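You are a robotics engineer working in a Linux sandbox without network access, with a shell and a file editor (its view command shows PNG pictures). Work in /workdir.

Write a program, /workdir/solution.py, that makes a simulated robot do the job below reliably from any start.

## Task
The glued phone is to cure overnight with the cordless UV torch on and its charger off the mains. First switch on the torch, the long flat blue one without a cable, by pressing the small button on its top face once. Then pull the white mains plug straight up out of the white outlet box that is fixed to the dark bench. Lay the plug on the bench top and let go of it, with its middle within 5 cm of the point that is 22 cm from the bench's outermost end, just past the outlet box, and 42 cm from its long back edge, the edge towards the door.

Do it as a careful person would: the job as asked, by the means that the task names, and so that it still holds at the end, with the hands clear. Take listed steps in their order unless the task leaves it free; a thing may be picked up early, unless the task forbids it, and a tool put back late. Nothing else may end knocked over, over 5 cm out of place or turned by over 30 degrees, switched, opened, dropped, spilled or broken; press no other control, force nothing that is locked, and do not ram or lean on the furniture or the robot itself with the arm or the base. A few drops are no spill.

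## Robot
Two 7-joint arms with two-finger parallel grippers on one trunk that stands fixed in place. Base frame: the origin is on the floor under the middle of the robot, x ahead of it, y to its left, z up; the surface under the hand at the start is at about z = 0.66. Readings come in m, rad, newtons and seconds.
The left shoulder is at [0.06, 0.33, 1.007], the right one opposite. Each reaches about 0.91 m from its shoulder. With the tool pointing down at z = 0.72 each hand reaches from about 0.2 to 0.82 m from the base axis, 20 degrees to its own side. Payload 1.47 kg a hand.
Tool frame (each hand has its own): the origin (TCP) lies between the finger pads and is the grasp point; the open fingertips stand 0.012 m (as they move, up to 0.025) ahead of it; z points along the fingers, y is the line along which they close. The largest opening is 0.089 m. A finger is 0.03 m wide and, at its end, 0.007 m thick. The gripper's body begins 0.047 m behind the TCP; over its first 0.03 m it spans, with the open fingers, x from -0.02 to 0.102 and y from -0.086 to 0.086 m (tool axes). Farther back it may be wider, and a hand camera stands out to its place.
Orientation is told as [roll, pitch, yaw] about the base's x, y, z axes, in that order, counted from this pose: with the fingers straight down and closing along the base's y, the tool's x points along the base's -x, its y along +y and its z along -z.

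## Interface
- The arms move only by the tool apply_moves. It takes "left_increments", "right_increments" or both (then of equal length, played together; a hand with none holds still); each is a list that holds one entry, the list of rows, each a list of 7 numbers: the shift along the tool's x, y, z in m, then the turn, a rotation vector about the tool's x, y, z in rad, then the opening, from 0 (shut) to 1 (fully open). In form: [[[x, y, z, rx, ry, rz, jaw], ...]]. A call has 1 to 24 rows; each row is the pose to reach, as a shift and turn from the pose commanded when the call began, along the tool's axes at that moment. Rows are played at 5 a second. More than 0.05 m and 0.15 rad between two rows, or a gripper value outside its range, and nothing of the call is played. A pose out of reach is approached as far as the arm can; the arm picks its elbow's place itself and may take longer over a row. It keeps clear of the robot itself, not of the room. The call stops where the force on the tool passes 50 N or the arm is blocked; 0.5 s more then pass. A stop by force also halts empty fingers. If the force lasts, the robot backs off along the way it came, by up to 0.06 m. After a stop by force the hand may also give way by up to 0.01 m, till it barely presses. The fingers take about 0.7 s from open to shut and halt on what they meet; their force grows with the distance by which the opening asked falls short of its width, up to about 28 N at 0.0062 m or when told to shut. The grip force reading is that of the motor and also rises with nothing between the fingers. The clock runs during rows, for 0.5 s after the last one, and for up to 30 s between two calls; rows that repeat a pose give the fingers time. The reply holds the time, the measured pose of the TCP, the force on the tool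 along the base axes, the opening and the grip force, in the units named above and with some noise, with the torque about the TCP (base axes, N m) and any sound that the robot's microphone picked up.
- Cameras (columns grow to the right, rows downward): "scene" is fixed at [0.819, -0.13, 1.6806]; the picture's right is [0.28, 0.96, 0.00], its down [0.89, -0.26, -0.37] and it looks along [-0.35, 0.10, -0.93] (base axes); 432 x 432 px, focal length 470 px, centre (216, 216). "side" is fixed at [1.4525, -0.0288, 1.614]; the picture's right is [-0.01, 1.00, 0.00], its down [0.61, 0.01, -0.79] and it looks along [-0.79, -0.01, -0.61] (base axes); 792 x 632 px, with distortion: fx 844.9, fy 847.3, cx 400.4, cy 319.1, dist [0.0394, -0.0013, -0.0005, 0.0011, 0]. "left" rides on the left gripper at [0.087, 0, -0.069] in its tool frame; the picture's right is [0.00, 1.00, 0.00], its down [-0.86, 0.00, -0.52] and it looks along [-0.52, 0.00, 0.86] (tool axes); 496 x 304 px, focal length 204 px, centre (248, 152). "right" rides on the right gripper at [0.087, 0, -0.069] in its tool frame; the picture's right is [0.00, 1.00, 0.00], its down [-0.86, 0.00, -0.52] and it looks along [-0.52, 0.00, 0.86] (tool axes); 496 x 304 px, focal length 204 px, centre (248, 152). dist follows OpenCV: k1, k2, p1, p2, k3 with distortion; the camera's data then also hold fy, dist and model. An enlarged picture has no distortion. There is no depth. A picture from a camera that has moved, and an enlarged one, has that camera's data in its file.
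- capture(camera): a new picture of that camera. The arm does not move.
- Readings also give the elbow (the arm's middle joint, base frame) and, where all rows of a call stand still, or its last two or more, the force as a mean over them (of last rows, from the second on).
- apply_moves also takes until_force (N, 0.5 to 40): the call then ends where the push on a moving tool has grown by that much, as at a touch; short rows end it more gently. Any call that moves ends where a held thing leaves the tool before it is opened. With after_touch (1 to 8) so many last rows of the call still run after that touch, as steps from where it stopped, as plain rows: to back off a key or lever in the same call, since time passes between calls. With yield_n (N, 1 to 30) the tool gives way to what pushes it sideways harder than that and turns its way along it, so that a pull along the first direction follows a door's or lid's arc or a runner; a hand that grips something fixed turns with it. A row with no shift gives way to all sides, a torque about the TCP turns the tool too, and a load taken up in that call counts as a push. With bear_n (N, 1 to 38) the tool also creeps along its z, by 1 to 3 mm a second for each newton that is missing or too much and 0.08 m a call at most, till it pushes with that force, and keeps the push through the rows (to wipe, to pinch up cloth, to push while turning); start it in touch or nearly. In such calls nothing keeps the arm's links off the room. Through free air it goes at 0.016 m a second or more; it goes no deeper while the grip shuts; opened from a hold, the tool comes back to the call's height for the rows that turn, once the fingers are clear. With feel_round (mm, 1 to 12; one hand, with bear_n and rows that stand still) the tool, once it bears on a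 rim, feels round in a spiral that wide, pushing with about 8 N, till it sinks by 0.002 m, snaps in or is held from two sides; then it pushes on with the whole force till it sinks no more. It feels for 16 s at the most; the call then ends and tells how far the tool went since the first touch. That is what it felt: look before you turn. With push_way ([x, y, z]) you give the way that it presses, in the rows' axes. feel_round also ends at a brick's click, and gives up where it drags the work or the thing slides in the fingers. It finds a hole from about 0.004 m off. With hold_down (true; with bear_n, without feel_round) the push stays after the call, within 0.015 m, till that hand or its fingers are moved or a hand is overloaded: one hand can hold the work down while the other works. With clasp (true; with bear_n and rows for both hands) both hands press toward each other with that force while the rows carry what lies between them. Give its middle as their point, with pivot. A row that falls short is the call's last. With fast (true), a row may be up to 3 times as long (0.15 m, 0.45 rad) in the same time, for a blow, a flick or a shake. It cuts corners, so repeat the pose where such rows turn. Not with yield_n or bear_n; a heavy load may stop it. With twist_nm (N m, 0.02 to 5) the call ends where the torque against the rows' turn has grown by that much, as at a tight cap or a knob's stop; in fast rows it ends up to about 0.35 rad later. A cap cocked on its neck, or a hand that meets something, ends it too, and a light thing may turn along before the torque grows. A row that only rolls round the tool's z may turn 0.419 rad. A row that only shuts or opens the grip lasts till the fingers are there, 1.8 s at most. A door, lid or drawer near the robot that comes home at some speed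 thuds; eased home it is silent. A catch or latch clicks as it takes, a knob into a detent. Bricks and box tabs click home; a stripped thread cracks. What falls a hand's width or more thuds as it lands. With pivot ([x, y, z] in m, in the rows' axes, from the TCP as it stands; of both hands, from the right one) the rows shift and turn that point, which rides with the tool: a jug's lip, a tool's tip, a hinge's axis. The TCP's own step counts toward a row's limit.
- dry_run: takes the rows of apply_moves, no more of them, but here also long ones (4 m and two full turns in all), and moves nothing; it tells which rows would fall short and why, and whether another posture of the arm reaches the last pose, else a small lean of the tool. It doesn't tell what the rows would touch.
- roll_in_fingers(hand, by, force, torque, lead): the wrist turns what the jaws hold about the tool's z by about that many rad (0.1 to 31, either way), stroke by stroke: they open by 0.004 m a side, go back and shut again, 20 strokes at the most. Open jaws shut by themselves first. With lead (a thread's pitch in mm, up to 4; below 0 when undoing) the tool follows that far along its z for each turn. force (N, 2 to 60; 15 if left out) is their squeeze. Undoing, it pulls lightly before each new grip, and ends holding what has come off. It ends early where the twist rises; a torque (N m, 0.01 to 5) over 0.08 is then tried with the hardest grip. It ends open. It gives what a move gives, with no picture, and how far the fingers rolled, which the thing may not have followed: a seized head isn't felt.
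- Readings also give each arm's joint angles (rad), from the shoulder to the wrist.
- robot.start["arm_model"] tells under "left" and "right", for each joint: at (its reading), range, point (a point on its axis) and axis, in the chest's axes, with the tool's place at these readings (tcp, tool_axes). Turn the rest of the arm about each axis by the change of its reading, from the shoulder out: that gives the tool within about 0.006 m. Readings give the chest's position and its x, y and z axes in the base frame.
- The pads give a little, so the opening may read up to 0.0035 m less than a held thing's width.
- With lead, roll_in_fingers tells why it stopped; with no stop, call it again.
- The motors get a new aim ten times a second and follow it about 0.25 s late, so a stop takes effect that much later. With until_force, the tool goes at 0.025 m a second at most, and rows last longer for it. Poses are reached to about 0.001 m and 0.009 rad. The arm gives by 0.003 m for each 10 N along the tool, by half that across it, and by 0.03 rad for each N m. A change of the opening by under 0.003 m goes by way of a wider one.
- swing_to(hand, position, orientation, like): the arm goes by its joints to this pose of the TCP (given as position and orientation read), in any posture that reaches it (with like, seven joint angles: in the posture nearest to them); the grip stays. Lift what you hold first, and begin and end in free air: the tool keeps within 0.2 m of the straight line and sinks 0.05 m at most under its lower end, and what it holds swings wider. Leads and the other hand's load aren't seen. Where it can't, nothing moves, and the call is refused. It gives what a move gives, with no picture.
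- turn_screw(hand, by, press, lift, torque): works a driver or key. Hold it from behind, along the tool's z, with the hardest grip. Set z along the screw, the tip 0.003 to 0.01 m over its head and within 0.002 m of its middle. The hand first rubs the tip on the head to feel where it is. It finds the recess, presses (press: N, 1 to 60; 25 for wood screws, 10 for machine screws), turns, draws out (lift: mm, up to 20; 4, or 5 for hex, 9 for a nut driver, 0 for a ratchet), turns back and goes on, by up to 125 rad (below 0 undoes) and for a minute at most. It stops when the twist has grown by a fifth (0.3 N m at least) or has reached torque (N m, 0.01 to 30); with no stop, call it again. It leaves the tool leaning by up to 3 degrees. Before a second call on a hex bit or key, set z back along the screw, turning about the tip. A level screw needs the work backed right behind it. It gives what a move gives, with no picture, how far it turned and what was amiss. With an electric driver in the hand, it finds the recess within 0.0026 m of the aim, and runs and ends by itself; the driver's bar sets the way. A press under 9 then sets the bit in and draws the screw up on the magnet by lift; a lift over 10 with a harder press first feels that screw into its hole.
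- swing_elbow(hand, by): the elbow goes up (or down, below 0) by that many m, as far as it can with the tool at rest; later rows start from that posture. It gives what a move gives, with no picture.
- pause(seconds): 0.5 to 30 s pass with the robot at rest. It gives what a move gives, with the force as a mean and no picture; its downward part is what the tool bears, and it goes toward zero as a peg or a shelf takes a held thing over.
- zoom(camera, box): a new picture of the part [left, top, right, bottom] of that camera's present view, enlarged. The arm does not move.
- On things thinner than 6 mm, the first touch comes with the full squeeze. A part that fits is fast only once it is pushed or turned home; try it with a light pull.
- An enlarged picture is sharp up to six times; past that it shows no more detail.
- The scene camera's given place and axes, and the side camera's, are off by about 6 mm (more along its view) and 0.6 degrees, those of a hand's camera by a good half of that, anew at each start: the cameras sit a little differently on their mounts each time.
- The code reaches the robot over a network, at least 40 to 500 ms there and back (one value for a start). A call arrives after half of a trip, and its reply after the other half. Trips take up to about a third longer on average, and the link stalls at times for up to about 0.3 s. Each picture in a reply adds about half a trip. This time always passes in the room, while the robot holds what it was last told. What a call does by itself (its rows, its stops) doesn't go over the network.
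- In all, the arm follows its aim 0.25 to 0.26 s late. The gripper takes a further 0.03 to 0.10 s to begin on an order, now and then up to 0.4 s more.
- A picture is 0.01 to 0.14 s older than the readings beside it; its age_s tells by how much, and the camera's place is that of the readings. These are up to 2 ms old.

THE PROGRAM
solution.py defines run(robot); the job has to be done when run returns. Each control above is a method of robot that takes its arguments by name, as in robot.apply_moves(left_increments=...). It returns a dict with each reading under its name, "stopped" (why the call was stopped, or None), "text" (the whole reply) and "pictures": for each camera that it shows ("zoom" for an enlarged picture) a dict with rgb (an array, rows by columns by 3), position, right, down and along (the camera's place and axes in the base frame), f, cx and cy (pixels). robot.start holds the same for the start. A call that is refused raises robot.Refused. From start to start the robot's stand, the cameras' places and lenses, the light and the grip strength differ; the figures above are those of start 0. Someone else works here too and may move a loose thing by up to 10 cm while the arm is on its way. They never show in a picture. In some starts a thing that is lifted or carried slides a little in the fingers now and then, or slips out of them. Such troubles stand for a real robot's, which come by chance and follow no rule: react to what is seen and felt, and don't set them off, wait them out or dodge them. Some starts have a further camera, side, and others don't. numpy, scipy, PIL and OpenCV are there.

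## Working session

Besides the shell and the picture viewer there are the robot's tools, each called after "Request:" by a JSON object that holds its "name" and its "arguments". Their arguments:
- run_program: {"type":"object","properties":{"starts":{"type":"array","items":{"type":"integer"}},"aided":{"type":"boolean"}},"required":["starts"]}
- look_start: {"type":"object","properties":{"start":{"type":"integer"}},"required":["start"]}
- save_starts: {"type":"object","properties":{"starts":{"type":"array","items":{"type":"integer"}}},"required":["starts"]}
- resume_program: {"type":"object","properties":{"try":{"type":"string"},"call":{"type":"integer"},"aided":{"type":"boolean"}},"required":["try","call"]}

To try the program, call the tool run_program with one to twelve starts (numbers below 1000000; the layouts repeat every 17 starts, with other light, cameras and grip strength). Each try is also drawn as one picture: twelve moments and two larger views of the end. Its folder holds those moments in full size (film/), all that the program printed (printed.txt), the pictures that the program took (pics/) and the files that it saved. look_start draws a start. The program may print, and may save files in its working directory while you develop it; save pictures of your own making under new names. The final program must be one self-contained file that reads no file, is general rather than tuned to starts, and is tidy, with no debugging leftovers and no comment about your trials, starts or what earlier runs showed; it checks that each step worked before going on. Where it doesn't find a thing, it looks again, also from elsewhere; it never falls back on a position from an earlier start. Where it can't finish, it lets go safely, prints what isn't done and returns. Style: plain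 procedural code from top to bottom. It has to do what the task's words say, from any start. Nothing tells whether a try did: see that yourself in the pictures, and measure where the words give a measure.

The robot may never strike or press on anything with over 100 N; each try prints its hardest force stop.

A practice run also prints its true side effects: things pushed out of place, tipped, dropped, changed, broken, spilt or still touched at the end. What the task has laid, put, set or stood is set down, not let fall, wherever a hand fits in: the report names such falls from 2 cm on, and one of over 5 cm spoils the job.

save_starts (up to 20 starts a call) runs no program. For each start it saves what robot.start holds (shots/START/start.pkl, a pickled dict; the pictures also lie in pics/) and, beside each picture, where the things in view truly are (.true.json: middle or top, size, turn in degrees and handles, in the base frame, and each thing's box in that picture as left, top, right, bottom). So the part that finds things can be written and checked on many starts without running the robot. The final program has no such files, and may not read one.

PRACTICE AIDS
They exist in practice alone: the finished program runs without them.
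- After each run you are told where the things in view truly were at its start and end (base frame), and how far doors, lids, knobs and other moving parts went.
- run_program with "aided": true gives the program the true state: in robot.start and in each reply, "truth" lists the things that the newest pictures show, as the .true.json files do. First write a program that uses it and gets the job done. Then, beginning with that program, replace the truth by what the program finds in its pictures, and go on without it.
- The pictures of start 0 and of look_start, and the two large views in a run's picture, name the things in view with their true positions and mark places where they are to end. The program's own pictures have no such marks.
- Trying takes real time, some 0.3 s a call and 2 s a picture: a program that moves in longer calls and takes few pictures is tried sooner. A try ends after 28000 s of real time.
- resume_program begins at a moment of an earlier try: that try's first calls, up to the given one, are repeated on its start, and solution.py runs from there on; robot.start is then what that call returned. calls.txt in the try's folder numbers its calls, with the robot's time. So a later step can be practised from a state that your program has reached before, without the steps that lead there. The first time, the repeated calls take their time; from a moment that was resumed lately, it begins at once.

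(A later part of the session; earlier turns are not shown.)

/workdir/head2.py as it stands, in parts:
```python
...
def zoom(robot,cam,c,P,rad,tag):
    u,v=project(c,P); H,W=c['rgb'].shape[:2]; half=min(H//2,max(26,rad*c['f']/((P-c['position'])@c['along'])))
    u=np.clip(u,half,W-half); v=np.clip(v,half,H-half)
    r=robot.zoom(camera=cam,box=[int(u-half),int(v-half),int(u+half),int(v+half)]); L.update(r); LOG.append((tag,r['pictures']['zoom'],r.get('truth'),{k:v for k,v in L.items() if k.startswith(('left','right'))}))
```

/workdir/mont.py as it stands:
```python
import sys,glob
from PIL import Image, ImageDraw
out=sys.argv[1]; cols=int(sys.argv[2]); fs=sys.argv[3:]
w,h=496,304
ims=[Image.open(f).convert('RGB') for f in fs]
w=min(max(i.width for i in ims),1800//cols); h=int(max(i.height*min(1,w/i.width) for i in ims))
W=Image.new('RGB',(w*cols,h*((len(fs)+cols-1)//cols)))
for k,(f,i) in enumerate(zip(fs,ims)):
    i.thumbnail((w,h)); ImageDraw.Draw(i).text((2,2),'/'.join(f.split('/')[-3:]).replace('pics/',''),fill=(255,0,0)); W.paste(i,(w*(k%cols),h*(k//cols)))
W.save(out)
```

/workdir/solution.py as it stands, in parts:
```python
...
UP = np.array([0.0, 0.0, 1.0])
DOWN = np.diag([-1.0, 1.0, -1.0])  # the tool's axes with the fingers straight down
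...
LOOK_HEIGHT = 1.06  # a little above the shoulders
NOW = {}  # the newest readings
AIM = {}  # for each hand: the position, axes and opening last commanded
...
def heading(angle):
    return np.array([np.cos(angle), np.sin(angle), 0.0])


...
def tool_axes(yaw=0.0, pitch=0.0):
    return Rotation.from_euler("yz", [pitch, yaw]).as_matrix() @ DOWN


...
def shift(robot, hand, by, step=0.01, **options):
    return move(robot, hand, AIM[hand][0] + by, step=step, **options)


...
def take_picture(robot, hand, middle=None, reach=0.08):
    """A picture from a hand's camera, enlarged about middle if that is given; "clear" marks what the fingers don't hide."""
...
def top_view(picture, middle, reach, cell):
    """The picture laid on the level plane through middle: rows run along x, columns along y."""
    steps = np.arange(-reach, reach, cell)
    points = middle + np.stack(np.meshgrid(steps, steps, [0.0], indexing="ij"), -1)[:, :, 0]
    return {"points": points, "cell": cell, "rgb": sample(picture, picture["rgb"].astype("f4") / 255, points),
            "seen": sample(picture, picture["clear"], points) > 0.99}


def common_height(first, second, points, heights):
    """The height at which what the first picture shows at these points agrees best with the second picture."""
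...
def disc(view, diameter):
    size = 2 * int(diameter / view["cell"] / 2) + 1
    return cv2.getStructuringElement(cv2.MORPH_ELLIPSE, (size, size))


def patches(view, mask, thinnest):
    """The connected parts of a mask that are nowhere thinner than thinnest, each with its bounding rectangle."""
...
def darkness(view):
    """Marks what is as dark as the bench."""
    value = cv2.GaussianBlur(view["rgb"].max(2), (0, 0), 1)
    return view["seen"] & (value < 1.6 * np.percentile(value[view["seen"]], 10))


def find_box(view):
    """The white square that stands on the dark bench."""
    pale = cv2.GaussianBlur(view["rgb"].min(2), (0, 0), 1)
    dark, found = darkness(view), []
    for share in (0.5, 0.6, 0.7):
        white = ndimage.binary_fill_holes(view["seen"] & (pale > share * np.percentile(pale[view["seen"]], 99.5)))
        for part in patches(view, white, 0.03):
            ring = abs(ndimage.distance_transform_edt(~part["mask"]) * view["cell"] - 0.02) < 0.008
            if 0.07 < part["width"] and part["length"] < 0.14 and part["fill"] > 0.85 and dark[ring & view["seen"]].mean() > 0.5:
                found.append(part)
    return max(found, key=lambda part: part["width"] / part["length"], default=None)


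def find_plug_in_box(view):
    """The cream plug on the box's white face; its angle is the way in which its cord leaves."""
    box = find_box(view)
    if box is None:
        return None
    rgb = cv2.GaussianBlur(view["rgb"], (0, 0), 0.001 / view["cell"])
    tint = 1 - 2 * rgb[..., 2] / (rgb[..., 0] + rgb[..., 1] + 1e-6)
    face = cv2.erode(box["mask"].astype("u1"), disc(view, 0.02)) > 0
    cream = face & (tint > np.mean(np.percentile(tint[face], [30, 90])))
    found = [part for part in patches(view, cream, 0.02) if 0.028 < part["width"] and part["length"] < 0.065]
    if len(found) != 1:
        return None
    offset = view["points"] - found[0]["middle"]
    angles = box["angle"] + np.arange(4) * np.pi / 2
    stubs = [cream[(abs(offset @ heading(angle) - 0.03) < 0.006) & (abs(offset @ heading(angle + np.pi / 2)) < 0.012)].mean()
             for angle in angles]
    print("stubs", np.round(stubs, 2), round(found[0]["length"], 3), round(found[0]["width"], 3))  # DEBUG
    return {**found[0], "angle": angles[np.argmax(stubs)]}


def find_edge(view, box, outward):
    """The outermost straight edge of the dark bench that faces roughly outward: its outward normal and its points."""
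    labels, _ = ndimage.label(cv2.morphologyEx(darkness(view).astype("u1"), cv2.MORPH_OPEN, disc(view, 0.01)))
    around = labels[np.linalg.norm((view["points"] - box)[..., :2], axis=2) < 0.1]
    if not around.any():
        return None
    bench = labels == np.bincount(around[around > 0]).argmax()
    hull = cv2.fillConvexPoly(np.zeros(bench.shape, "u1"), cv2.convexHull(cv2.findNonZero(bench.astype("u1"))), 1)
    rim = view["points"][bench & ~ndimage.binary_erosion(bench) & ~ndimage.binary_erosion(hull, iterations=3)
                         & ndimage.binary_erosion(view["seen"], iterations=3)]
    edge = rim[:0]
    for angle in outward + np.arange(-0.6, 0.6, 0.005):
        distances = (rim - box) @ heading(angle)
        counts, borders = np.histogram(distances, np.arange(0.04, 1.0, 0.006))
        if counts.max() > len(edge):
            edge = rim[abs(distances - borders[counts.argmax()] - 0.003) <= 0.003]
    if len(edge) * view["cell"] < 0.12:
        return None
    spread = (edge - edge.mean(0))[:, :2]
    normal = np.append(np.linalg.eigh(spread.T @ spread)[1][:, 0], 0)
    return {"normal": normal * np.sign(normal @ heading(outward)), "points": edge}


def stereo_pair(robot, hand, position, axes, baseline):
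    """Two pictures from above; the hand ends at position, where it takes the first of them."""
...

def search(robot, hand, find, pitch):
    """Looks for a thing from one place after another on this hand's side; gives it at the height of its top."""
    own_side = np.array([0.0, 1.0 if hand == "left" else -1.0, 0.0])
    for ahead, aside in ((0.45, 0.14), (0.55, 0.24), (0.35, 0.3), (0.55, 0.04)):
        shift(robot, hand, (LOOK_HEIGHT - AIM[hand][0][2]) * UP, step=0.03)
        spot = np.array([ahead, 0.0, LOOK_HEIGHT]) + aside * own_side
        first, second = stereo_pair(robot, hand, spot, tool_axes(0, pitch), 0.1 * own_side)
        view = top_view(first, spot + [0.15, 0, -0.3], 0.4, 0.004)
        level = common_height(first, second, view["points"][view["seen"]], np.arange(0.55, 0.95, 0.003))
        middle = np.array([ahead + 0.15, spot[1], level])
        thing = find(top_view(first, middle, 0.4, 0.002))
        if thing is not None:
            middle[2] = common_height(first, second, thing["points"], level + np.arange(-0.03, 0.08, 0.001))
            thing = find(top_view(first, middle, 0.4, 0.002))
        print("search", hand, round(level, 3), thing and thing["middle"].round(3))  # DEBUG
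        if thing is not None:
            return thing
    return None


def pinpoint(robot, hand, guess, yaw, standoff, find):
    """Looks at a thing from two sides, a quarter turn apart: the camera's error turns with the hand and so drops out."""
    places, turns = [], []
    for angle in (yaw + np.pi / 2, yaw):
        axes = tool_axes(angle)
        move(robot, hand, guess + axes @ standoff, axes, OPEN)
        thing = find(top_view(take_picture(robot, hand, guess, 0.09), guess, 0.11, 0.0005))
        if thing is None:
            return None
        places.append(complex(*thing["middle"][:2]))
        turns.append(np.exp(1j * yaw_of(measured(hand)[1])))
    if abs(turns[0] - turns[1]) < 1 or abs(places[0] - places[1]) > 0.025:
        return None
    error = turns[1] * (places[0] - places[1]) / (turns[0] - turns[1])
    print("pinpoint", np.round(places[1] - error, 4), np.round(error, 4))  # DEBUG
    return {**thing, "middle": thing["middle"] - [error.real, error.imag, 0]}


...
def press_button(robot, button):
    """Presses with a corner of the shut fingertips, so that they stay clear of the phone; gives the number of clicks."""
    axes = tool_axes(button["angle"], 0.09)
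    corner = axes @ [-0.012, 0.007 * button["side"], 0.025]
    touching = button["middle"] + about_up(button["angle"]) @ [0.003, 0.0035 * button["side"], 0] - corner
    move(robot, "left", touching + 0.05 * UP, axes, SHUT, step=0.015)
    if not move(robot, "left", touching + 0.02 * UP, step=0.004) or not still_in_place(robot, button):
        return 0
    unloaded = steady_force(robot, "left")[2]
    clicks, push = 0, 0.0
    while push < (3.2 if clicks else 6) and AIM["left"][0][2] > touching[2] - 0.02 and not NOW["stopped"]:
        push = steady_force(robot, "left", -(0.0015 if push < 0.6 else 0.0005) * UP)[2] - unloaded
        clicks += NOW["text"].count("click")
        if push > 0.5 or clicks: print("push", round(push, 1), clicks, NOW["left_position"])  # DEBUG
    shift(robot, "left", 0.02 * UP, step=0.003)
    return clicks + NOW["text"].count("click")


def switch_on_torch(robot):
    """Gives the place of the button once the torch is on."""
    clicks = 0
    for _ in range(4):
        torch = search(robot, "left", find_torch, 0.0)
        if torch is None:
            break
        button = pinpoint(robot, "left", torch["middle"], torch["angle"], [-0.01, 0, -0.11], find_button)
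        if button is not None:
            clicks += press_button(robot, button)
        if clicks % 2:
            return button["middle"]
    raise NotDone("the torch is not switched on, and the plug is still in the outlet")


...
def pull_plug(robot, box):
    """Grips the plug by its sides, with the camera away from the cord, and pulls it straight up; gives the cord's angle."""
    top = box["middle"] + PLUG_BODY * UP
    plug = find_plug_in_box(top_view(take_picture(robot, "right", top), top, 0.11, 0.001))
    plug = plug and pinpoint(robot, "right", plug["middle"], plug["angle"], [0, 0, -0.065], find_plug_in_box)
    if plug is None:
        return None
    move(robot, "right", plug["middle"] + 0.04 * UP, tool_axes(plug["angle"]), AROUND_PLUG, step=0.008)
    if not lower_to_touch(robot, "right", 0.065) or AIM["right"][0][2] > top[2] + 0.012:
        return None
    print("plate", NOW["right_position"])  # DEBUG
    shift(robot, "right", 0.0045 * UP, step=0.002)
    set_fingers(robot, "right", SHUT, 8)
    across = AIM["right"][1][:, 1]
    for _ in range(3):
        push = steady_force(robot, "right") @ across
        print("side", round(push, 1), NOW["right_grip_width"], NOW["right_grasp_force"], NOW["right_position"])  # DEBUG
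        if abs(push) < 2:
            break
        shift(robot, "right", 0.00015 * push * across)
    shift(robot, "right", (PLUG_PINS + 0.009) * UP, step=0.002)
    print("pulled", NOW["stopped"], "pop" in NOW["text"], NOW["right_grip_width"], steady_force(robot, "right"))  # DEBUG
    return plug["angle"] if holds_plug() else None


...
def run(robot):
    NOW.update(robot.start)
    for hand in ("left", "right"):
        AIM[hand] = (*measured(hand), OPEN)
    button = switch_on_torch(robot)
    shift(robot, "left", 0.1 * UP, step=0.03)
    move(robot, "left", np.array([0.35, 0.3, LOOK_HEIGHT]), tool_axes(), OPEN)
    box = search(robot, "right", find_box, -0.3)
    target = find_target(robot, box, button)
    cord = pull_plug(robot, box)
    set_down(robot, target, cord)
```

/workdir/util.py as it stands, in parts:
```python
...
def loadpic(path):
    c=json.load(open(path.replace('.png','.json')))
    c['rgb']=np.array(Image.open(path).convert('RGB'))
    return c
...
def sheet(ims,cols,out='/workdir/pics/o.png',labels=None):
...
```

Request:
{"name": "run_program", "arguments": {"starts": [0,1]}}

```text
start 0: the program ran to its end; ended at 114 s after 71 calls; force stops 0; side effects: charger plug tipped; picture: runs/011_start0/film.png
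truly, at the start (base frame, m): uv torch button middle [0.52, 0.173, 0.786], slid to -0.0 (shut 0.0, open 0.002); charger plug middle [0.755, -0.2, 0.802], turned -90.0 degrees; charger cord middle [0.646, -0.067, 0.78]; glue tube middle [0.392, 0.088, 0.775], turned -93.0 degrees; steel spudger middle [0.498, 0.091, 0.804], turned 121.0 degrees; glue cap middle [0.334, 0.091, 0.767], turned -93.0 degrees; round opening pick middle [0.445, 0.2, 0.77], turned -90.0 degrees; black usb-c plug middle [0.411, 0.112, 0.763], turned -86.0 degrees; dirty usb cable middle [0.454, 0.233, 0.771]; red backing film middle [0.465, 0.21, 0.77], turned -90.0 degrees; black usb plug middle [0.496, -0.259, 0.667], turned -160.0 degrees; blue bit holder middle [0.446, 0.111, 0.763], turned -71.0 degrees; gold usb plug middle [0.476, 0.083, 0.78], turned -85.0 degrees; soldering iron middle [0.367, 0.313, 0.776], turned -23.0 degrees; gold usb-c plug middle [0.388, 0.053, 0.763], turned -96.0 degrees; cream usb plug middle [0.478, 0.061, 0.78], turned -85.0 degrees
truly, at the end (base frame, m): uv torch button middle [0.52, 0.173, 0.786], slid to -0.0 (shut 0.0, open 0.002); charger plug middle [0.672, -0.076, 0.776], turned -75.0 degrees; charger cord middle [0.607, -0.043, 0.793]; dead board middle [0.78, -0.07, 0.761], turned -84.0 degrees; white usb-a plug middle [0.699, 0.038, 0.764], turned -117.0 degrees; donor board middle [0.78, 0.0, 0.761], turned -87.0 degrees; cleaning rag middle [0.648, 0.074, 0.764]; wire offcut middle [0.593, 0.076, 0.762], turned -90.0 degrees; usb charger middle [0.531, 0.068, 0.781], turned -85.0 degrees; wire offcut middle [0.611, 0.112, 0.762], turned -90.0 degrees; wire offcut middle [0.644, 0.125, 0.764], turned -153.0 degrees; white usb plug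 middle [0.48, 0.042, 0.78], turned -85.0 degrees; steel spudger middle [0.498, 0.091, 0.804], turned 121.0 degrees; phone cell middle [0.79, 0.11, 0.763], turned -94.0 degrees; pull tab middle [0.603, 0.141, 0.767], turned -90.0 degrees; cream usb plug middle [0.478, 0.061, 0.78], turned -85.0 degrees
truly, parts that move: uv torch button slides from 0 (shut) to 2 (open) mm: -0 at the start, -0 to 1.5 on the way, -0 at the end; tweezer leaf turns from 0 (shut) to 10 (open) degrees: -0 at the start, -0 to -0 on the way, -0 at the end
search left 0.775 [0.537 0.165 0.783]
pinpoint (0.5197+0.1741j) (0.0032+0.003j)
still 1441 0.9923664122137404
push 1.1 0 [0.5129, 0.1702, 0.8129]
push 1.6 1 [0.5129, 0.1702, 0.8124]
push 1.6 1 [0.513, 0.1702, 0.8121]
push 2.1 1 [0.5123, 0.1704, 0.8117]
push 3.0 1 [0.5123, 0.1704, 0.8116]
push 5.0 1 [0.5123, 0.1704, 0.8115]
search right 0.778 [ 0.746 -0.202  0.804]
targets [[0.674, -0.088, 0.765], [0.673, -0.087, 0.765]]
stubs [0.   0.45 0.   0.  ] 0.041 0.037
stubs [0. 0. 0. 0.] 0.041 0.038
stubs [0. 0. 0. 0.] 0.036 0.035
pinpoint (0.756-0.2015j) (0.0102+0.0007j)
plate [0.7556, -0.2012, 0.8379]
side 0.3 0.0398 26.1 [0.7555, -0.2013, 0.8427]
pulled None True 0.0398 [ 0.02  0.45 -0.57]
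carried None 0.0398 [0.6736, -0.0878, 0.8706] [-0.002, 0.0, 0.824]
down True 0.0398 [0.6736, -0.0874, 0.8227]

start 1: the program crashed; ended at 59 s after 44 calls; force stops 0; side effects: none; picture: runs/011_start1/film.png
truly, at the start (base frame, m): uv torch button middle [0.47, 0.123, 0.786], slid to -0.0 (shut 0.0, open 0.002); charger plug middle [0.705, -0.25, 0.802], turned -90.0 degrees; steel spudger middle [0.448, 0.041, 0.804], turned 121.0 degrees; red backing film middle [0.415, 0.16, 0.77], turned -90.0 degrees; uv curing torch middle [0.485, 0.11, 0.776], turned -79.0 degrees; brown usb-c plug middle [0.445, 0.132, 0.769], turned -76.0 degrees; dirty usb cable middle [0.404, 0.183, 0.771]; rubber band middle [0.554, 0.139, 0.791], turned -101.0 degrees; round opening pick middle [0.395, 0.15, 0.77], turned -90.0 degrees; smartphone middle [0.556, 0.155, 0.791], turned -99.0 degrees; flux tin middle [0.503, 0.254, 0.786], turned -90.0 degrees; gold usb plug middle [0.426, 0.033, 0.78], turned -85.0 degrees; contact eraser middle [0.516, 0.223, 0.773], turned -90.0 degrees; green screwdriver middle [0.447, 0.056, 0.765], turned -83.0 degrees; usb charger middle [0.481, 0.018, 0.781], turned -85.0 degrees; cleaning toothbrush middle [0.535, 0.246, 0.777], turned -73.0 degrees
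truly, at the end (base frame, m): uv torch button middle [0.47, 0.123, 0.786], slid to -0.0 (shut 0.0, open 0.002); charger plug middle [0.705, -0.25, 0.802], turned -90.0 degrees; soldering iron middle [0.317, 0.263, 0.776], turned -23.0 degrees; shield can middle [0.374, 0.366, 0.772], turned -83.0 degrees; sim holder middle [0.35, 0.374, 0.772], turned -83.0 degrees; phone main board middle [0.372, 0.383, 0.771], turned -83.0 degrees; smartphone middle [0.556, 0.155, 0.791], turned -99.0 degrees; soldering mat middle [0.464, 0.322, 0.768], turned -83.0 degrees; rubber band middle [0.554, 0.139, 0.791], turned -101.0 degrees; dirty usb cable middle [0.404, 0.183, 0.771]; red rubbing stone middle [0.493, 0.281, 0.776], turned -82.0 degrees; flux tin middle [0.503, 0.254, 0.786], turned -90.0 degrees; keypad phone board middle [0.483, 0.346, 0.771], turned -30.0 degrees; tweezer leaf middle [0.353, 0.451, 0.775], turned to -0.0 degrees (shut 0.0, open 10.0); red backing film middle [0.415, 0.16, 0.77], turned -90.0 degrees; contact eraser middle [0.516, 0.223, 0.773], turned -90.0 degrees
truly, parts that move: uv torch button slides from 0 (shut) to 2 (open) mm: -0 at the start, -0 to 1.5 on the way, -0 at the end; tweezer leaf turns from 0 (shut) to 10 (open) degrees: -0 at the start, -0 to -0 on the way, -0 at the end
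search left 0.763 [0.484 0.11  0.771]
pinpoint (0.4695+0.1238j) (0.0065-0.0001j)
still 1403 0.9942979330007128
push 1.6 1 [0.4632, 0.119, 0.8125]
push 1.7 1 [0.4632, 0.119, 0.8124]
push 1.8 1 [0.4631, 0.119, 0.8124]
push 1.7 1 [0.4626, 0.1195, 0.8121]
push 2.4 1 [0.463, 0.1201, 0.8115]
push 2.8 1 [0.4631, 0.1202, 0.8115]
push 4.9 1 [0.4632, 0.1202, 0.8114]
search right 0.778 [0.699 0.215 0.8  ]
Traceback (most recent call last):
  File "solution.py", line 448, in run
    target = find_target(robot, box, button)
  File "solution.py", line 392, in find_target
    raise NotDone("the bench's edges were not found; the plug is still in the outlet")
<run_path>.NotDone: the bench's edges were not found; the plug is still in the outlet
```

```bash
cd /workdir && ls runs/011_start0/pics/*.png | xargs -n1 basename | tr '\n' ' '; echo; ls runs/011_start1/pics/*.png | xargs -n1 basename | tr '\n' ' '; cat runs/011_start0/pics/$(ls runs/011_start0/pics | grep zoom.json | tail -1)
```

```text
000_left.png 000_right.png 000_scene.png 000_side.png 003_left.png 005_left.png 008_left.png 009_zoom.png 011_left.png 012_zoom.png 016_left.png 045_right.png 047_right.png 050_right.png 052_right.png 053_right.png 054_zoom.png 057_right.png 058_zoom.png 060_right.png 061_zoom.png 087_right.png 088_zoom.png 
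000_left.png 000_right.png 000_scene.png 000_side.png 003_left.png 005_left.png 008_left.png 009_zoom.png 011_left.png 012_zoom.png 016_left.png 036_right.png 038_right.png 041_right.png 043_right.png 045_right.png 047_right.png 050_right.png 052_right.png {"position": [0.6157, -0.1511, 0.9819], "right": [-0.7346, 0.6785, 0.0034], "down": [0.582, 0.6276, 0.5172], "along": [0.3488, 0.382, -0.8559], "f": 375.5, "cx": 248.0, "cy": 187.9, "age_s": 0.036}
```

```bash
cd /workdir && python mont.py pics/o.png 3 runs/011_start0/pics/{047_right,054_zoom,058_zoom,061_zoom,088_zoom}.png runs/011_start1/pics/038_right.png
```

```text
(no output)
```

View /workdir/pics/o.png

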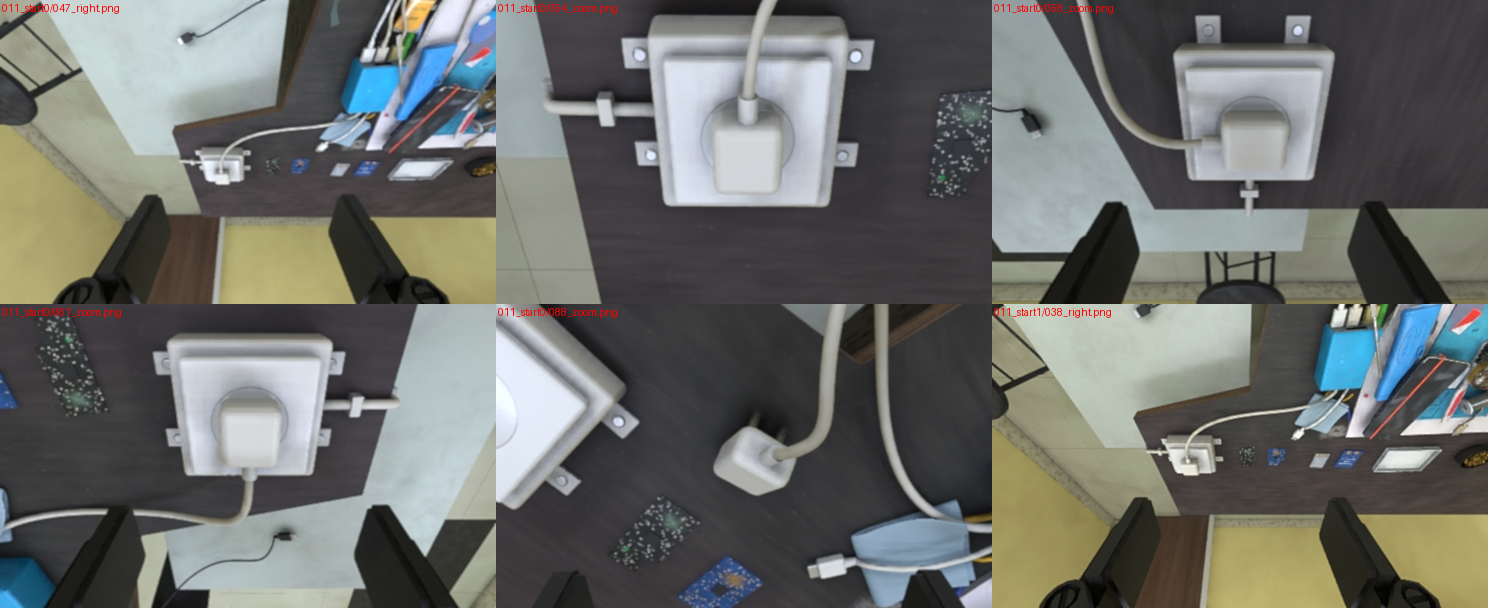

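```bash
cd /workdir && cat > off.py <<'E'
import importlib,glob,json,numpy as np,cv2
from util import loadpic,sheet,log
import solution as S
from solution import *
M=np.array([[0,1,0],[-0.857,0,-0.515],[-0.515,0,0.857]]); CAMP=np.array([0.087,0,-0.069])
class Fake:
    def __init__(s,c): s.c=c
    def capture(s,camera): return {'pictures':{camera:s.c}}
def pic(c,w=0.089,base=None):
    if isinstance(c,str): c=loadpic(c)
    c={k:(np.array(v) if isinstance(v,list) else v) for k,v in c.items()}
    b=c if base is None else base
    R=np.array([b['right'],b['down'],b['along']]).T@M
    R=Rotation.from_matrix(R).as_matrix()
    NOW.update({'left_position':b['position']-R@CAMP,'left_orientation':Rotation.from_matrix(R@DOWN).as_euler('xyz'),'left_grip_width':w})
    return take_picture(Fake(c),'left')
def u8(v): 
    im=(v['rgb']*255).astype('u1'); im[~v['seen']]//=2; return im
def outline(im,m,col=(255,0,0)):
    cs,_=cv2.findContours(m.astype('u1'),cv2.RETR_LIST,cv2.CHAIN_APPROX_NONE); cv2.drawContours(im,cs,-1,col,1); return im
def T(tr,n): return [t for t in tr if t['name']==n][0]
E
cat > t6.py <<'E'
from off import *
ims=[]
def cands(view):
    pale = cv2.GaussianBlur(view["rgb"].min(2), (0, 0), 1); dark=darkness(view); im=u8(view)
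    for share in (0.5, 0.6, 0.7):
        white = ndimage.binary_fill_holes(view["seen"] & (pale > share * np.percentile(pale[view["seen"]], 99.5)))
        for part in patches(view, white, 0.03):
            ring = abs(ndimage.distance_transform_edt(~part["mask"]) * view["cell"] - 0.02) < 0.008
            if 0.05<part['width']<0.2: print('  ',share,part['middle'].round(3),*[round(float(x),3) for x in (part['length'],part['width'],part['fill'],dark[ring&view['seen']].mean())]); outline(im,part['mask'])
    ims.append(im)
for f in ('011_start0/pics/047_right','011_start1/pics/038_right','011_start1/pics/036_right'):
    print(f); cands(top_view(pic(f'runs/{f}.png'),np.array([0.6,-0.14,0.778]),0.4,0.002))
sheet(ims,3)
E
python t6.py
```

```text
011_start0/pics/047_right
   0.5 [0.438 0.147 0.778] 0.072 0.054 0.851 0.098
   0.5 [ 0.488 -0.48   0.778] 0.076 0.07 0.862 0.19
   0.5 [0.642 0.066 0.778] 0.084 0.073 0.816 0.552
   0.5 [ 0.774 -0.206  0.778] 0.154 0.122 0.813 0.913
   0.6 [0.437 0.145 0.778] 0.068 0.052 0.819 0.106
   0.6 [0.641 0.066 0.778] 0.077 0.066 0.699 0.528
   0.6 [ 0.78  -0.206  0.778] 0.138 0.114 0.841 0.834
   0.7 [ 0.782 -0.207  0.778] 0.13 0.108 0.86 0.75
011_start1/pics/038_right
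   0.5 [0.59  0.017 0.778] 0.083 0.072 0.813 0.647
   0.5 [ 0.715 -0.257  0.778] 0.14 0.112 0.871 0.901
   0.5 [0.724 0.226 0.778] 0.09 0.066 0.906 1.0
   0.6 [ 0.72  -0.258  0.778] 0.126 0.106 0.886 0.812
   0.6 [0.72  0.23  0.778] 0.07 0.058 0.965 0.938
   0.7 [ 0.721 -0.259  0.778] 0.12 0.104 0.782 0.724
   0.7 [0.72  0.231 0.778] 0.066 0.056 0.946 0.85
011_start1/pics/036_right
   0.5 [0.592 0.014 0.778] 0.085 0.072 0.811 0.631
   0.5 [ 0.714 -0.253  0.778] 0.143 0.116 0.847 0.934
   0.5 [0.728 0.228 0.778] 0.086 0.062 0.939 0.994
   0.6 [0.591 0.014 0.778] 0.077 0.068 0.662 0.608
   0.6 [ 0.722 -0.253  0.778] 0.126 0.112 0.844 0.814
   0.6 [0.722 0.23  0.778] 0.07 0.058 0.959 0.899
   0.7 [ 0.724 -0.255  0.778] 0.118 0.104 0.824 0.71
   0.7 [0.722 0.23  0.778] 0.066 0.058 0.938 0.843
```

View /workdir/pics/o.png

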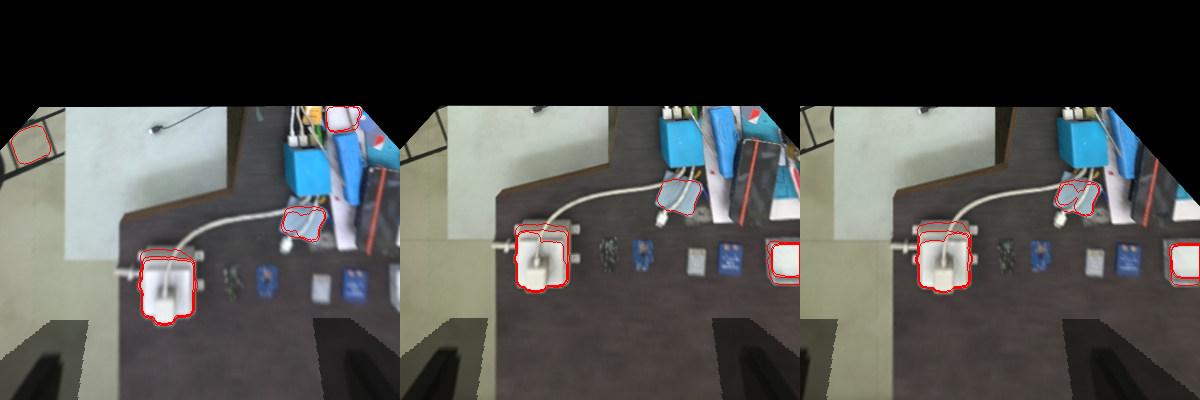

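```bash
cd /workdir && python - <<'E'
s=open('solution.py').read()
def rep(a,b,new):
    global s
    i=s.index(a); j=s.index(b,i); s=s[:i]+new+s[j:]
rep('def find_box','def find_edge','''def find_box(view):
    """The large white square that stands on the dark bench."""
    pale = cv2.GaussianBlur(view["rgb"].min(2), (0, 0), 1)
    dark, found = darkness(view), []
    for share in (0.5, 0.6, 0.7):
        white = ndimage.binary_fill_holes(view["seen"] & (pale > share * np.percentile(pale[view["seen"]], 99.5)))
        for part in patches(view, white, 0.045):
            ring = abs(ndimage.distance_transform_edt(~part["mask"]) * view["cell"] - 0.02) < 0.008
            if (0.075 < part["width"] < 0.14 and part["length"] < 1.35 * part["width"] and part["fill"] > 0.8
                    and dark[ring].mean() > 0.45):
                found.append(part)
    return max(found, key=lambda part: len(part["points"]), default=None)


def find_plug_in_box(view):
    """The cream plug on the box's white face; its angle is the side of the box towards which most cream sticks out."""
    box = find_box(view)
    if box is None:
        return None
    rgb = cv2.GaussianBlur(view["rgb"], (0, 0), 0.001 / view["cell"])
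    tint = 1 - 2 * rgb[..., 2] / (rgb[..., 0] + rgb[..., 1] + 1e-6)
    face = cv2.erode(box["mask"].astype("u1"), disc(view, 0.02)) > 0
    cream = face & (tint > np.mean(np.percentile(tint[face], [30, 90])))
    found = [part for part in patches(view, cream, 0.02) if 0.028 < part["width"] and part["length"] < 0.065]
    if len(found) != 1:
        return None
    offset = view["points"] - found[0]["middle"]
    angles = box["angle"] + np.arange(4) * np.pi / 2
    stubs = [cream[(abs(offset @ heading(angle) - 0.03) < 0.006) & (abs(offset @ heading(angle + np.pi / 2)) < 0.012)].mean()
             for angle in angles]
    print("stubs", np.round(stubs, 2), round(found[0]["length"], 3), round(found[0]["width"], 3), round(box["angle"], 3))  # DEBUG
    return {**found[0], "angle": angles[np.argmax(stubs)], "cord seen": max(stubs) > 0.1 + 2 * sorted(stubs)[2]}


''')
rep('def search','def pinpoint','''def sightings(robot, hand, find, pitch):
    """Looks for a thing from one place after another on this hand's side; yields it at the height of its top."""
    own_side = np.array([0.0, 1.0 if hand == "left" else -1.0, 0.0])
    for ahead, aside in ((0.5, 0.16), (0.57, 0.24), (0.4, 0.1), (0.4, 0.32), (0.57, 0.06)):
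        shift(robot, hand, (LOOK_HEIGHT - AIM[hand][0][2]) * UP, step=0.03)
        spot = np.array([ahead, 0.0, LOOK_HEIGHT]) + aside * own_side
        first, second = stereo_pair(robot, hand, spot, tool_axes(0, pitch), 0.1 * own_side)
        view = top_view(first, spot + [0.15, 0, -0.3], 0.4, 0.004)
        level = common_height(first, second, view["points"][view["seen"]], np.arange(0.55, 0.95, 0.003))
        middle = np.array([ahead + 0.15, spot[1], level])
        thing = find(top_view(first, middle, 0.4, 0.002))
        if thing is not None:
            middle[2] = common_height(first, second, thing["points"], level + np.arange(-0.03, 0.08, 0.001))
            thing = find(top_view(first, middle, 0.4, 0.002))
        print("search", hand, round(level, 3), thing and thing["middle"].round(3))  # DEBUG
        if thing is not None:
            yield thing


''')
s=s.replace('''    for _ in range(4):
        torch = search(robot, "left", find_torch, 0.0)
        if torch is None:
            break
''','''    for torch in sightings(robot, "left", find_torch, 0.0):
''')
s=s.replace('''    box = search(robot, "right", find_box, -0.3)''','''    box = next(sightings(robot, "right", find_box, -0.3))''')
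s=s.replace('''    plug = plug and pinpoint(robot, "right", plug["middle"], plug["angle"], [0, 0, -0.065], find_plug_in_box)
    if plug is None:
        return None
''','''    if plug is None or not plug["cord seen"]:
        return None
    cord = plug["angle"]
    plug = pinpoint(robot, "right", plug["middle"], cord, [0, 0, -0.065], find_plug_in_box)
    if plug is None:
        return None
    plug["angle"] = cord
''')
s=s.replace('''        if push > 0.5 or clicks: print("push", round(push, 1), clicks, NOW["left_position"])  # DEBUG
''','''    print("push", round(push, 1), clicks, NOW["left_position"])  # DEBUG
''')
open('solution.py','w').write(s)
E
```

```text
(no output)
```

Request:
{"name": "run_program", "arguments": {"starts": [0,1,3,10]}}

```text
start 0: the program ran to its end; ended at 113 s after 72 calls; force stops 0; side effects: none; picture: runs/012_start0/film.png
truly, at the start (base frame, m): uv torch button middle [0.52, 0.173, 0.786], slid to -0.0 (shut 0.0, open 0.002); charger plug middle [0.755, -0.2, 0.802], turned -90.0 degrees; charger cord middle [0.646, -0.067, 0.78]; glue tube middle [0.392, 0.088, 0.775], turned -93.0 degrees; steel spudger middle [0.498, 0.091, 0.804], turned 121.0 degrees; glue cap middle [0.334, 0.091, 0.767], turned -93.0 degrees; round opening pick middle [0.445, 0.2, 0.77], turned -90.0 degrees; black usb-c plug middle [0.411, 0.112, 0.763], turned -86.0 degrees; dirty usb cable middle [0.454, 0.233, 0.771]; red backing film middle [0.465, 0.21, 0.77], turned -90.0 degrees; black usb plug middle [0.496, -0.259, 0.667], turned -160.0 degrees; blue bit holder middle [0.446, 0.111, 0.763], turned -71.0 degrees; gold usb plug middle [0.476, 0.083, 0.78], turned -85.0 degrees; soldering iron middle [0.367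, 0.313, 0.776], turned -23.0 degrees; gold usb-c plug middle [0.388, 0.053, 0.763], turned -96.0 degrees; cream usb plug middle [0.478, 0.061, 0.78], turned -85.0 degrees
truly, at the end (base frame, m): uv torch button middle [0.52, 0.173, 0.786], slid to -0.0 (shut 0.0, open 0.002); charger plug middle [0.665, -0.097, 0.781], turned -29.0 degrees; charger cord middle [0.599, -0.057, 0.775]; dead board middle [0.78, -0.07, 0.761], turned -84.0 degrees; white usb-a plug middle [0.699, 0.038, 0.764], turned -117.0 degrees; donor board middle [0.78, 0.0, 0.761], turned -87.0 degrees; cleaning rag middle [0.648, 0.074, 0.764]; wire offcut middle [0.593, 0.076, 0.762], turned -90.0 degrees; usb charger middle [0.531, 0.068, 0.781], turned -85.0 degrees; wire offcut middle [0.611, 0.112, 0.762], turned -90.0 degrees; wire offcut middle [0.644, 0.125, 0.764], turned -153.0 degrees; white usb plug middle [0.48, 0.042, 0.78], turned -85.0 degrees; steel spudger middle [0.498, 0.091, 0.804], turned 121.0 degrees; phone cell middle [0.79, 0.11, 0.763], turned -94.0 degrees; pull tab middle [0.603, 0.141, 0.767], turned -90.0 degrees; cream usb plug middle [0.478, 0.061, 0.78], turned -85.0 degrees
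truly, parts that move: uv torch button slides from 0 (shut) to 2 (open) mm: -0 at the start, -0 to 1.5 on the way, -0 at the end; tweezer leaf turns from 0 (shut) to 10 (open) degrees: -0 at the start, -0 to -0 on the way, -0 at the end
search left 0.778 [0.535 0.165 0.786]
pinpoint (0.5199+0.1739j) (0.002+0.0027j)
still 1406 0.9921763869132291
push 5.0 1 [0.5126, 0.1704, 0.8117]
search right 0.775 [ 0.742 -0.201  0.801]
targets [[0.67, -0.087, 0.767], [0.672, -0.085, 0.767]]
stubs [0.45 0.   0.   0.  ] 0.041 0.037 3.142
stubs [0.   0.19 0.   0.  ] 0.042 0.039 1.571
stubs [0. 0. 0. 0.] 0.043 0.036 3.142
pinpoint (0.755-0.2001j) (0.0068-0.0005j)
plate [0.7554, -0.2001, 0.8198]
side 0.1 0.0359 27.0 [0.7552, -0.2001, 0.824]
pulled None True 0.0359 [ 0.01  0.27 -0.8 ]
carried None 0.0359 [0.6706, -0.0856, 0.8518] [0.002, -0.004, -2.395]
down True 0.0359 [0.6715, -0.0861, 0.8103]

start 1: the program crashed; ended at 51 s after 38 calls; force stops 0; side effects: none; picture: runs/012_start1/film.png
truly, at the start (base frame, m): uv torch button middle [0.47, 0.123, 0.786], slid to -0.0 (shut 0.0, open 0.002); charger plug middle [0.705, -0.25, 0.802], turned -90.0 degrees; steel spudger middle [0.448, 0.041, 0.804], turned 121.0 degrees; red backing film middle [0.415, 0.16, 0.77], turned -90.0 degrees; uv curing torch middle [0.485, 0.11, 0.776], turned -79.0 degrees; brown usb-c plug middle [0.445, 0.132, 0.769], turned -76.0 degrees; dirty usb cable middle [0.404, 0.183, 0.771]; rubber band middle [0.554, 0.139, 0.791], turned -101.0 degrees; round opening pick middle [0.395, 0.15, 0.77], turned -90.0 degrees; smartphone middle [0.556, 0.155, 0.791], turned -99.0 degrees; flux tin middle [0.503, 0.254, 0.786], turned -90.0 degrees; gold usb plug middle [0.426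, 0.033, 0.78], turned -85.0 degrees; contact eraser middle [0.516, 0.223, 0.773], turned -90.0 degrees; green screwdriver middle [0.447, 0.056, 0.765], turned -83.0 degrees; usb charger middle [0.481, 0.018, 0.781], turned -85.0 degrees; cleaning toothbrush middle [0.535, 0.246, 0.777], turned -73.0 degrees
truly, at the end (base frame, m): uv torch button middle [0.47, 0.123, 0.786], slid to -0.0 (shut 0.0, open 0.002); charger plug middle [0.705, -0.25, 0.802], turned -90.0 degrees; dead board middle [0.73, -0.12, 0.761], turned -84.0 degrees; charger cord middle [0.596, -0.117, 0.78]; donor board middle [0.73, -0.05, 0.761], turned -87.0 degrees; white usb-a plug middle [0.649, -0.012, 0.764], turned -117.0 degrees; soldering iron middle [0.317, 0.263, 0.776], turned -23.0 degrees; shield can middle [0.374, 0.366, 0.772], turned -83.0 degrees; sim holder middle [0.35, 0.374, 0.772], turned -83.0 degrees; phone main board middle [0.372, 0.383, 0.771], turned -83.0 degrees; soldering mat middle [0.464, 0.322, 0.768], turned -83.0 degrees; dirty usb cable middle [0.404, 0.183, 0.771]; cleaning rag middle [0.598, 0.024, 0.764]; red rubbing stone middle [0.493, 0.281, 0.776], turned -82.0 degrees; flux tin middle [0.503, 0.254, 0.786], turned -90.0 degrees; keypad phone board middle [0.483, 0.346, 0.771], turned -30.0 degrees
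truly, parts that move: uv torch button slides from 0 (shut) to 2 (open) mm: -0 at the start, -0 to 1.5 on the way, -0 at the end; tweezer leaf turns from 0 (shut) to 10 (open) degrees: -0 at the start, -0 to -0 on the way, -0 at the end
search left 0.763 [0.486 0.11  0.767]
pinpoint (0.4694+0.1242j) (0.0082+0.0001j)
still 1434 0.9860529986052998
push 3.7 1 [0.463, 0.1189, 0.8114]
search right 0.769 [ 0.699 -0.251  0.791]
targets [[0.631, -0.141, 0.757], [0.631, -0.142, 0.757]]
stubs [0.52 0.   0.   0.  ] 0.044 0.038 3.142
stubs [0.   0.06 0.   0.  ] 0.043 0.04 1.571
AttributeError: 'NoneType' object has no attribute 'cos'

The above exception was the direct cause of the following exception:

Traceback (most recent call last):
  File "solution.py", line 451, in run
    set_down(robot, target, cord)
    ~~~~~~~~^^^^^^^^^^^^^^^^^^^^^
  File "solution.py", line 428, in set_down
    turn = 0.75 * np.sign(np.cross(target - position, heading(cord))[2])
                                                      ~~~~~~~^^^^^^
  File "solution.py", line 25, in heading
    return np.array([np.cos(angle), np.sin(angle), 0.0])
                     ~~~~~~^^^^^^^
TypeError: loop of ufunc does not support argument 0 of type NoneType which has no callable cos method

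start 3: the program ran to its end; ended at 113 s after 66 calls; force stops 0; side effects: none; picture: runs/012_start3/film.png
truly, at the start (base frame, m): uv torch button middle [0.52, 0.173, 0.786], slid to -0.0 (shut 0.0, open 0.002); charger plug middle [0.755, -0.2, 0.802], turned -90.0 degrees; steel spudger middle [0.498, 0.091, 0.804], turned 121.0 degrees; gold usb plug middle [0.476, 0.083, 0.78], turned -85.0 degrees; round opening pick middle [0.445, 0.2, 0.77], turned -90.0 degrees; cream usb plug middle [0.478, 0.061, 0.78], turned -85.0 degrees; glue tube middle [0.392, 0.088, 0.775], turned -93.0 degrees; blue bit holder middle [0.446, 0.111, 0.763], turned -71.0 degrees; red backing film middle [0.465, 0.21, 0.77], turned -90.0 degrees; brown usb-c plug middle [0.495, 0.182, 0.769], turned -76.0 degrees; black usb-c plug middle [0.411, 0.112, 0.763], turned -86.0 degrees; uv curing torch middle [0.535, 0.16, 0.776], turned -79.0 degrees; green screwdriver middle [0.497, 0.106, 0.765], turned -83.0 degrees; cable tag middle [0.395, 0.105, 0.762], turned -90.0 degrees; dirty usb cable middle [0.454, 0.233, 0.771]; white usb plug middle [0.48, 0.042, 0.78], turned -85.0 degrees
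truly, at the end (base frame, m): uv torch button middle [0.52, 0.173, 0.786], slid to -0.0 (shut 0.0, open 0.002); charger plug middle [0.679, -0.097, 0.781], turned -29.0 degrees; charger cord middle [0.606, -0.058, 0.775]; dead board middle [0.78, -0.07, 0.761], turned -84.0 degrees; white usb-a plug middle [0.699, 0.038, 0.764], turned -117.0 degrees; donor board middle [0.78, 0.0, 0.761], turned -87.0 degrees; cleaning rag middle [0.648, 0.074, 0.764]; wire offcut middle [0.593, 0.076, 0.762], turned -90.0 degrees; usb charger middle [0.531, 0.068, 0.781], turned -85.0 degrees; wire offcut middle [0.644, 0.125, 0.764], turned -153.0 degrees; wire offcut middle [0.611, 0.112, 0.762], turned -90.0 degrees; phone cell middle [0.79, 0.11, 0.763], turned -94.0 degrees; white usb plug middle [0.48, 0.042, 0.78], turned -85.0 degrees; steel spudger middle [0.498, 0.091, 0.804], turned 121.0 degrees; pull tab middle [0.603, 0.141, 0.767], turned -90.0 degrees; cream usb plug middle [0.478, 0.061, 0.78], turned -85.0 degrees
truly, parts that move: uv torch button slides from 0 (shut) to 2 (open) mm: -0 at the start, -0 to 1.5 on the way, -0 at the end
search left 0.769 [0.536 0.162 0.779]
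pinpoint (0.5201+0.1736j) (0.0041-0.0002j)
still 1408 0.9730113636363636
push 4.9 1 [0.5139, 0.1692, 0.8116]
search right 0.772 [ 0.742 -0.197  0.8  ]
targets [[0.683, -0.086, 0.759], [0.685, -0.086, 0.759]]
stubs [0.43 0.   0.   0.  ] 0.041 0.037 3.142
stubs [0. 0. 0. 0.] 0.039 0.038 1.571
stubs [0. 0. 0. 0.] 0.036 0.032 1.571
pinpoint (0.7575-0.1997j) (0.009+0.0002j)
plate [0.7577, -0.1998, 0.8198]
side -0.0 0.036 27.8 [0.7571, -0.2002, 0.8237]
pulled None True 0.036 [ 0.21  0.33 -0.62]
carried None 0.036 [0.684, -0.0856, 0.8531] [0.0, -0.002, -2.394]
down True 0.036 [0.6844, -0.0856, 0.8034]

start 10: the program crashed; ended at 50 s after 40 calls; force stops 0; side effects: none; picture: runs/012_start10/film.png
truly, at the start (base frame, m): uv torch button middle [0.47, 0.123, 0.786], slid to -0.0 (shut 0.0, open 0.002); charger plug middle [0.705, -0.25, 0.802], turned -90.0 degrees; flex strip middle [0.367, -0.051, 0.76], turned -90.0 degrees; steel spudger middle [0.448, 0.041, 0.804], turned 121.0 degrees; white usb plug middle [0.43, -0.008, 0.78], turned -85.0 degrees; charger cord middle [0.596, -0.117, 0.78]; black usb cable middle [0.357, -0.11, 0.73]; cream usb plug middle [0.428, 0.011, 0.78], turned -85.0 degrees; gold usb plug middle [0.426, 0.033, 0.78], turned -85.0 degrees; glue tube middle [0.342, 0.038, 0.775], turned -93.0 degrees; round opening pick middle [0.395, 0.15, 0.77], turned -90.0 degrees; charging port board middle [0.342, -0.018, 0.76], turned -90.0 degrees; red backing film middle [0.415, 0.16, 0.77], turned -90.0 degrees; usb charger middle [0.481, 0.018, 0.781], turned -85.0 degrees; blue bit holder middle [0.396, 0.061, 0.763], turned -71.0 degrees; uv curing torch middle [0.485, 0.11, 0.776], turned -79.0 degrees
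truly, at the end (base frame, m): uv torch button middle [0.47, 0.123, 0.786], slid to -0.0 (shut 0.0, open 0.002); charger plug middle [0.705, -0.25, 0.802], turned -90.0 degrees; dead board middle [0.73, -0.12, 0.761], turned -84.0 degrees; charger cord middle [0.596, -0.117, 0.78]; donor board middle [0.73, -0.05, 0.761], turned -87.0 degrees; white usb-a plug middle [0.649, -0.012, 0.764], turned -117.0 degrees; soldering iron middle [0.317, 0.263, 0.776], turned -23.0 degrees; shield can middle [0.374, 0.366, 0.772], turned -83.0 degrees; sim holder middle [0.35, 0.374, 0.772], turned -83.0 degrees; phone main board middle [0.372, 0.383, 0.771], turned -83.0 degrees; soldering mat middle [0.464, 0.322, 0.768], turned -83.0 degrees; cleaning rag middle [0.598, 0.024, 0.764]; dirty usb cable middle [0.404, 0.183, 0.771]; red rubbing stone middle [0.493, 0.281, 0.776], turned -82.0 degrees; flux tin middle [0.503, 0.254, 0.786], turned -90.0 degrees; keypad phone board middle [0.483, 0.346, 0.771], turned -30.0 degrees
truly, parts that move: uv torch button slides from 0 (shut) to 2 (open) mm: -0 at the start, -0 to 1.5 on the way, -0 at the end; tweezer leaf turns from 0 (shut) to 10 (open) degrees: -0 at the start, -0 to -0 on the way, -0 at the end
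search left 0.769 [0.484 0.111 0.773]
pinpoint (0.4691+0.1232j) (0.005+0.0016j)
still 1501 0.9993337774816788
push 4.9 1 [0.4624, 0.1193, 0.8114]
search right 0.772 [ 0.7   -0.25   0.791]
targets [[0.635, -0.137, 0.759], [0.634, -0.137, 0.759]]
stubs [0.41 0.   0.   0.01] 0.044 0.038 3.142
AttributeError: 'NoneType' object has no attribute 'cos'

The above exception was the direct cause of the following exception:

Traceback (most recent call last):
  File "solution.py", line 451, in run
    set_down(robot, target, cord)
    ~~~~~~~~^^^^^^^^^^^^^^^^^^^^^
  File "solution.py", line 428, in set_down
    turn = 0.75 * np.sign(np.cross(target - position, heading(cord))[2])
                                                      ~~~~~~~^^^^^^
  File "solution.py", line 25, in heading
    return np.array([np.cos(angle), np.sin(angle), 0.0])
                     ~~~~~~^^^^^^^
TypeError: loop of ufunc does not support argument 0 of type NoneType which has no callable cos method
```

```bash
cd /workdir && cat > t7.py <<'E'
from off import *
ims=[]
for r,P in (('012_start1',[0.705,-0.25,0.815]),('012_start10',[0.705,-0.25,0.815]),('012_start3',[0.755,-0.2,0.824])):
    fs=sorted(glob.glob(f'runs/{r}/pics/*zoom.png'))[2:5]
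    for f in fs:
        b=loadpic(sorted(x for x in glob.glob(f'runs/{r}/pics/*right.png') if x<f)[-1])
        view=top_view(pic(f,base={k:np.array(v) for k,v in b.items()}),np.array(P),0.11,0.0005); im=u8(view)
        box=find_box(view)
        rgb = cv2.GaussianBlur(view["rgb"], (0, 0), 0.001 / view["cell"])
        tint = 1 - 2 * rgb[..., 2] / (rgb[..., 0] + rgb[..., 1] + 1e-6)
        t=np.dstack([np.clip(128+tint*1000,0,255).astype('u1')]*3)
        if box:
            outline(im,box['mask'])
            face = cv2.erode(box["mask"].astype("u1"), disc(view, 0.02)) > 0
            cream = face & (tint > np.mean(np.percentile(tint[face], [30, 90]))); outline(t,cream)
        ims+= [im[80:340,100:340],t[80:340,100:340]]
    ims+=[ims[-1]*0]*(6-2*len(fs))
sheet(ims,6)
E
python t7.py
```

```text
(no output)
```

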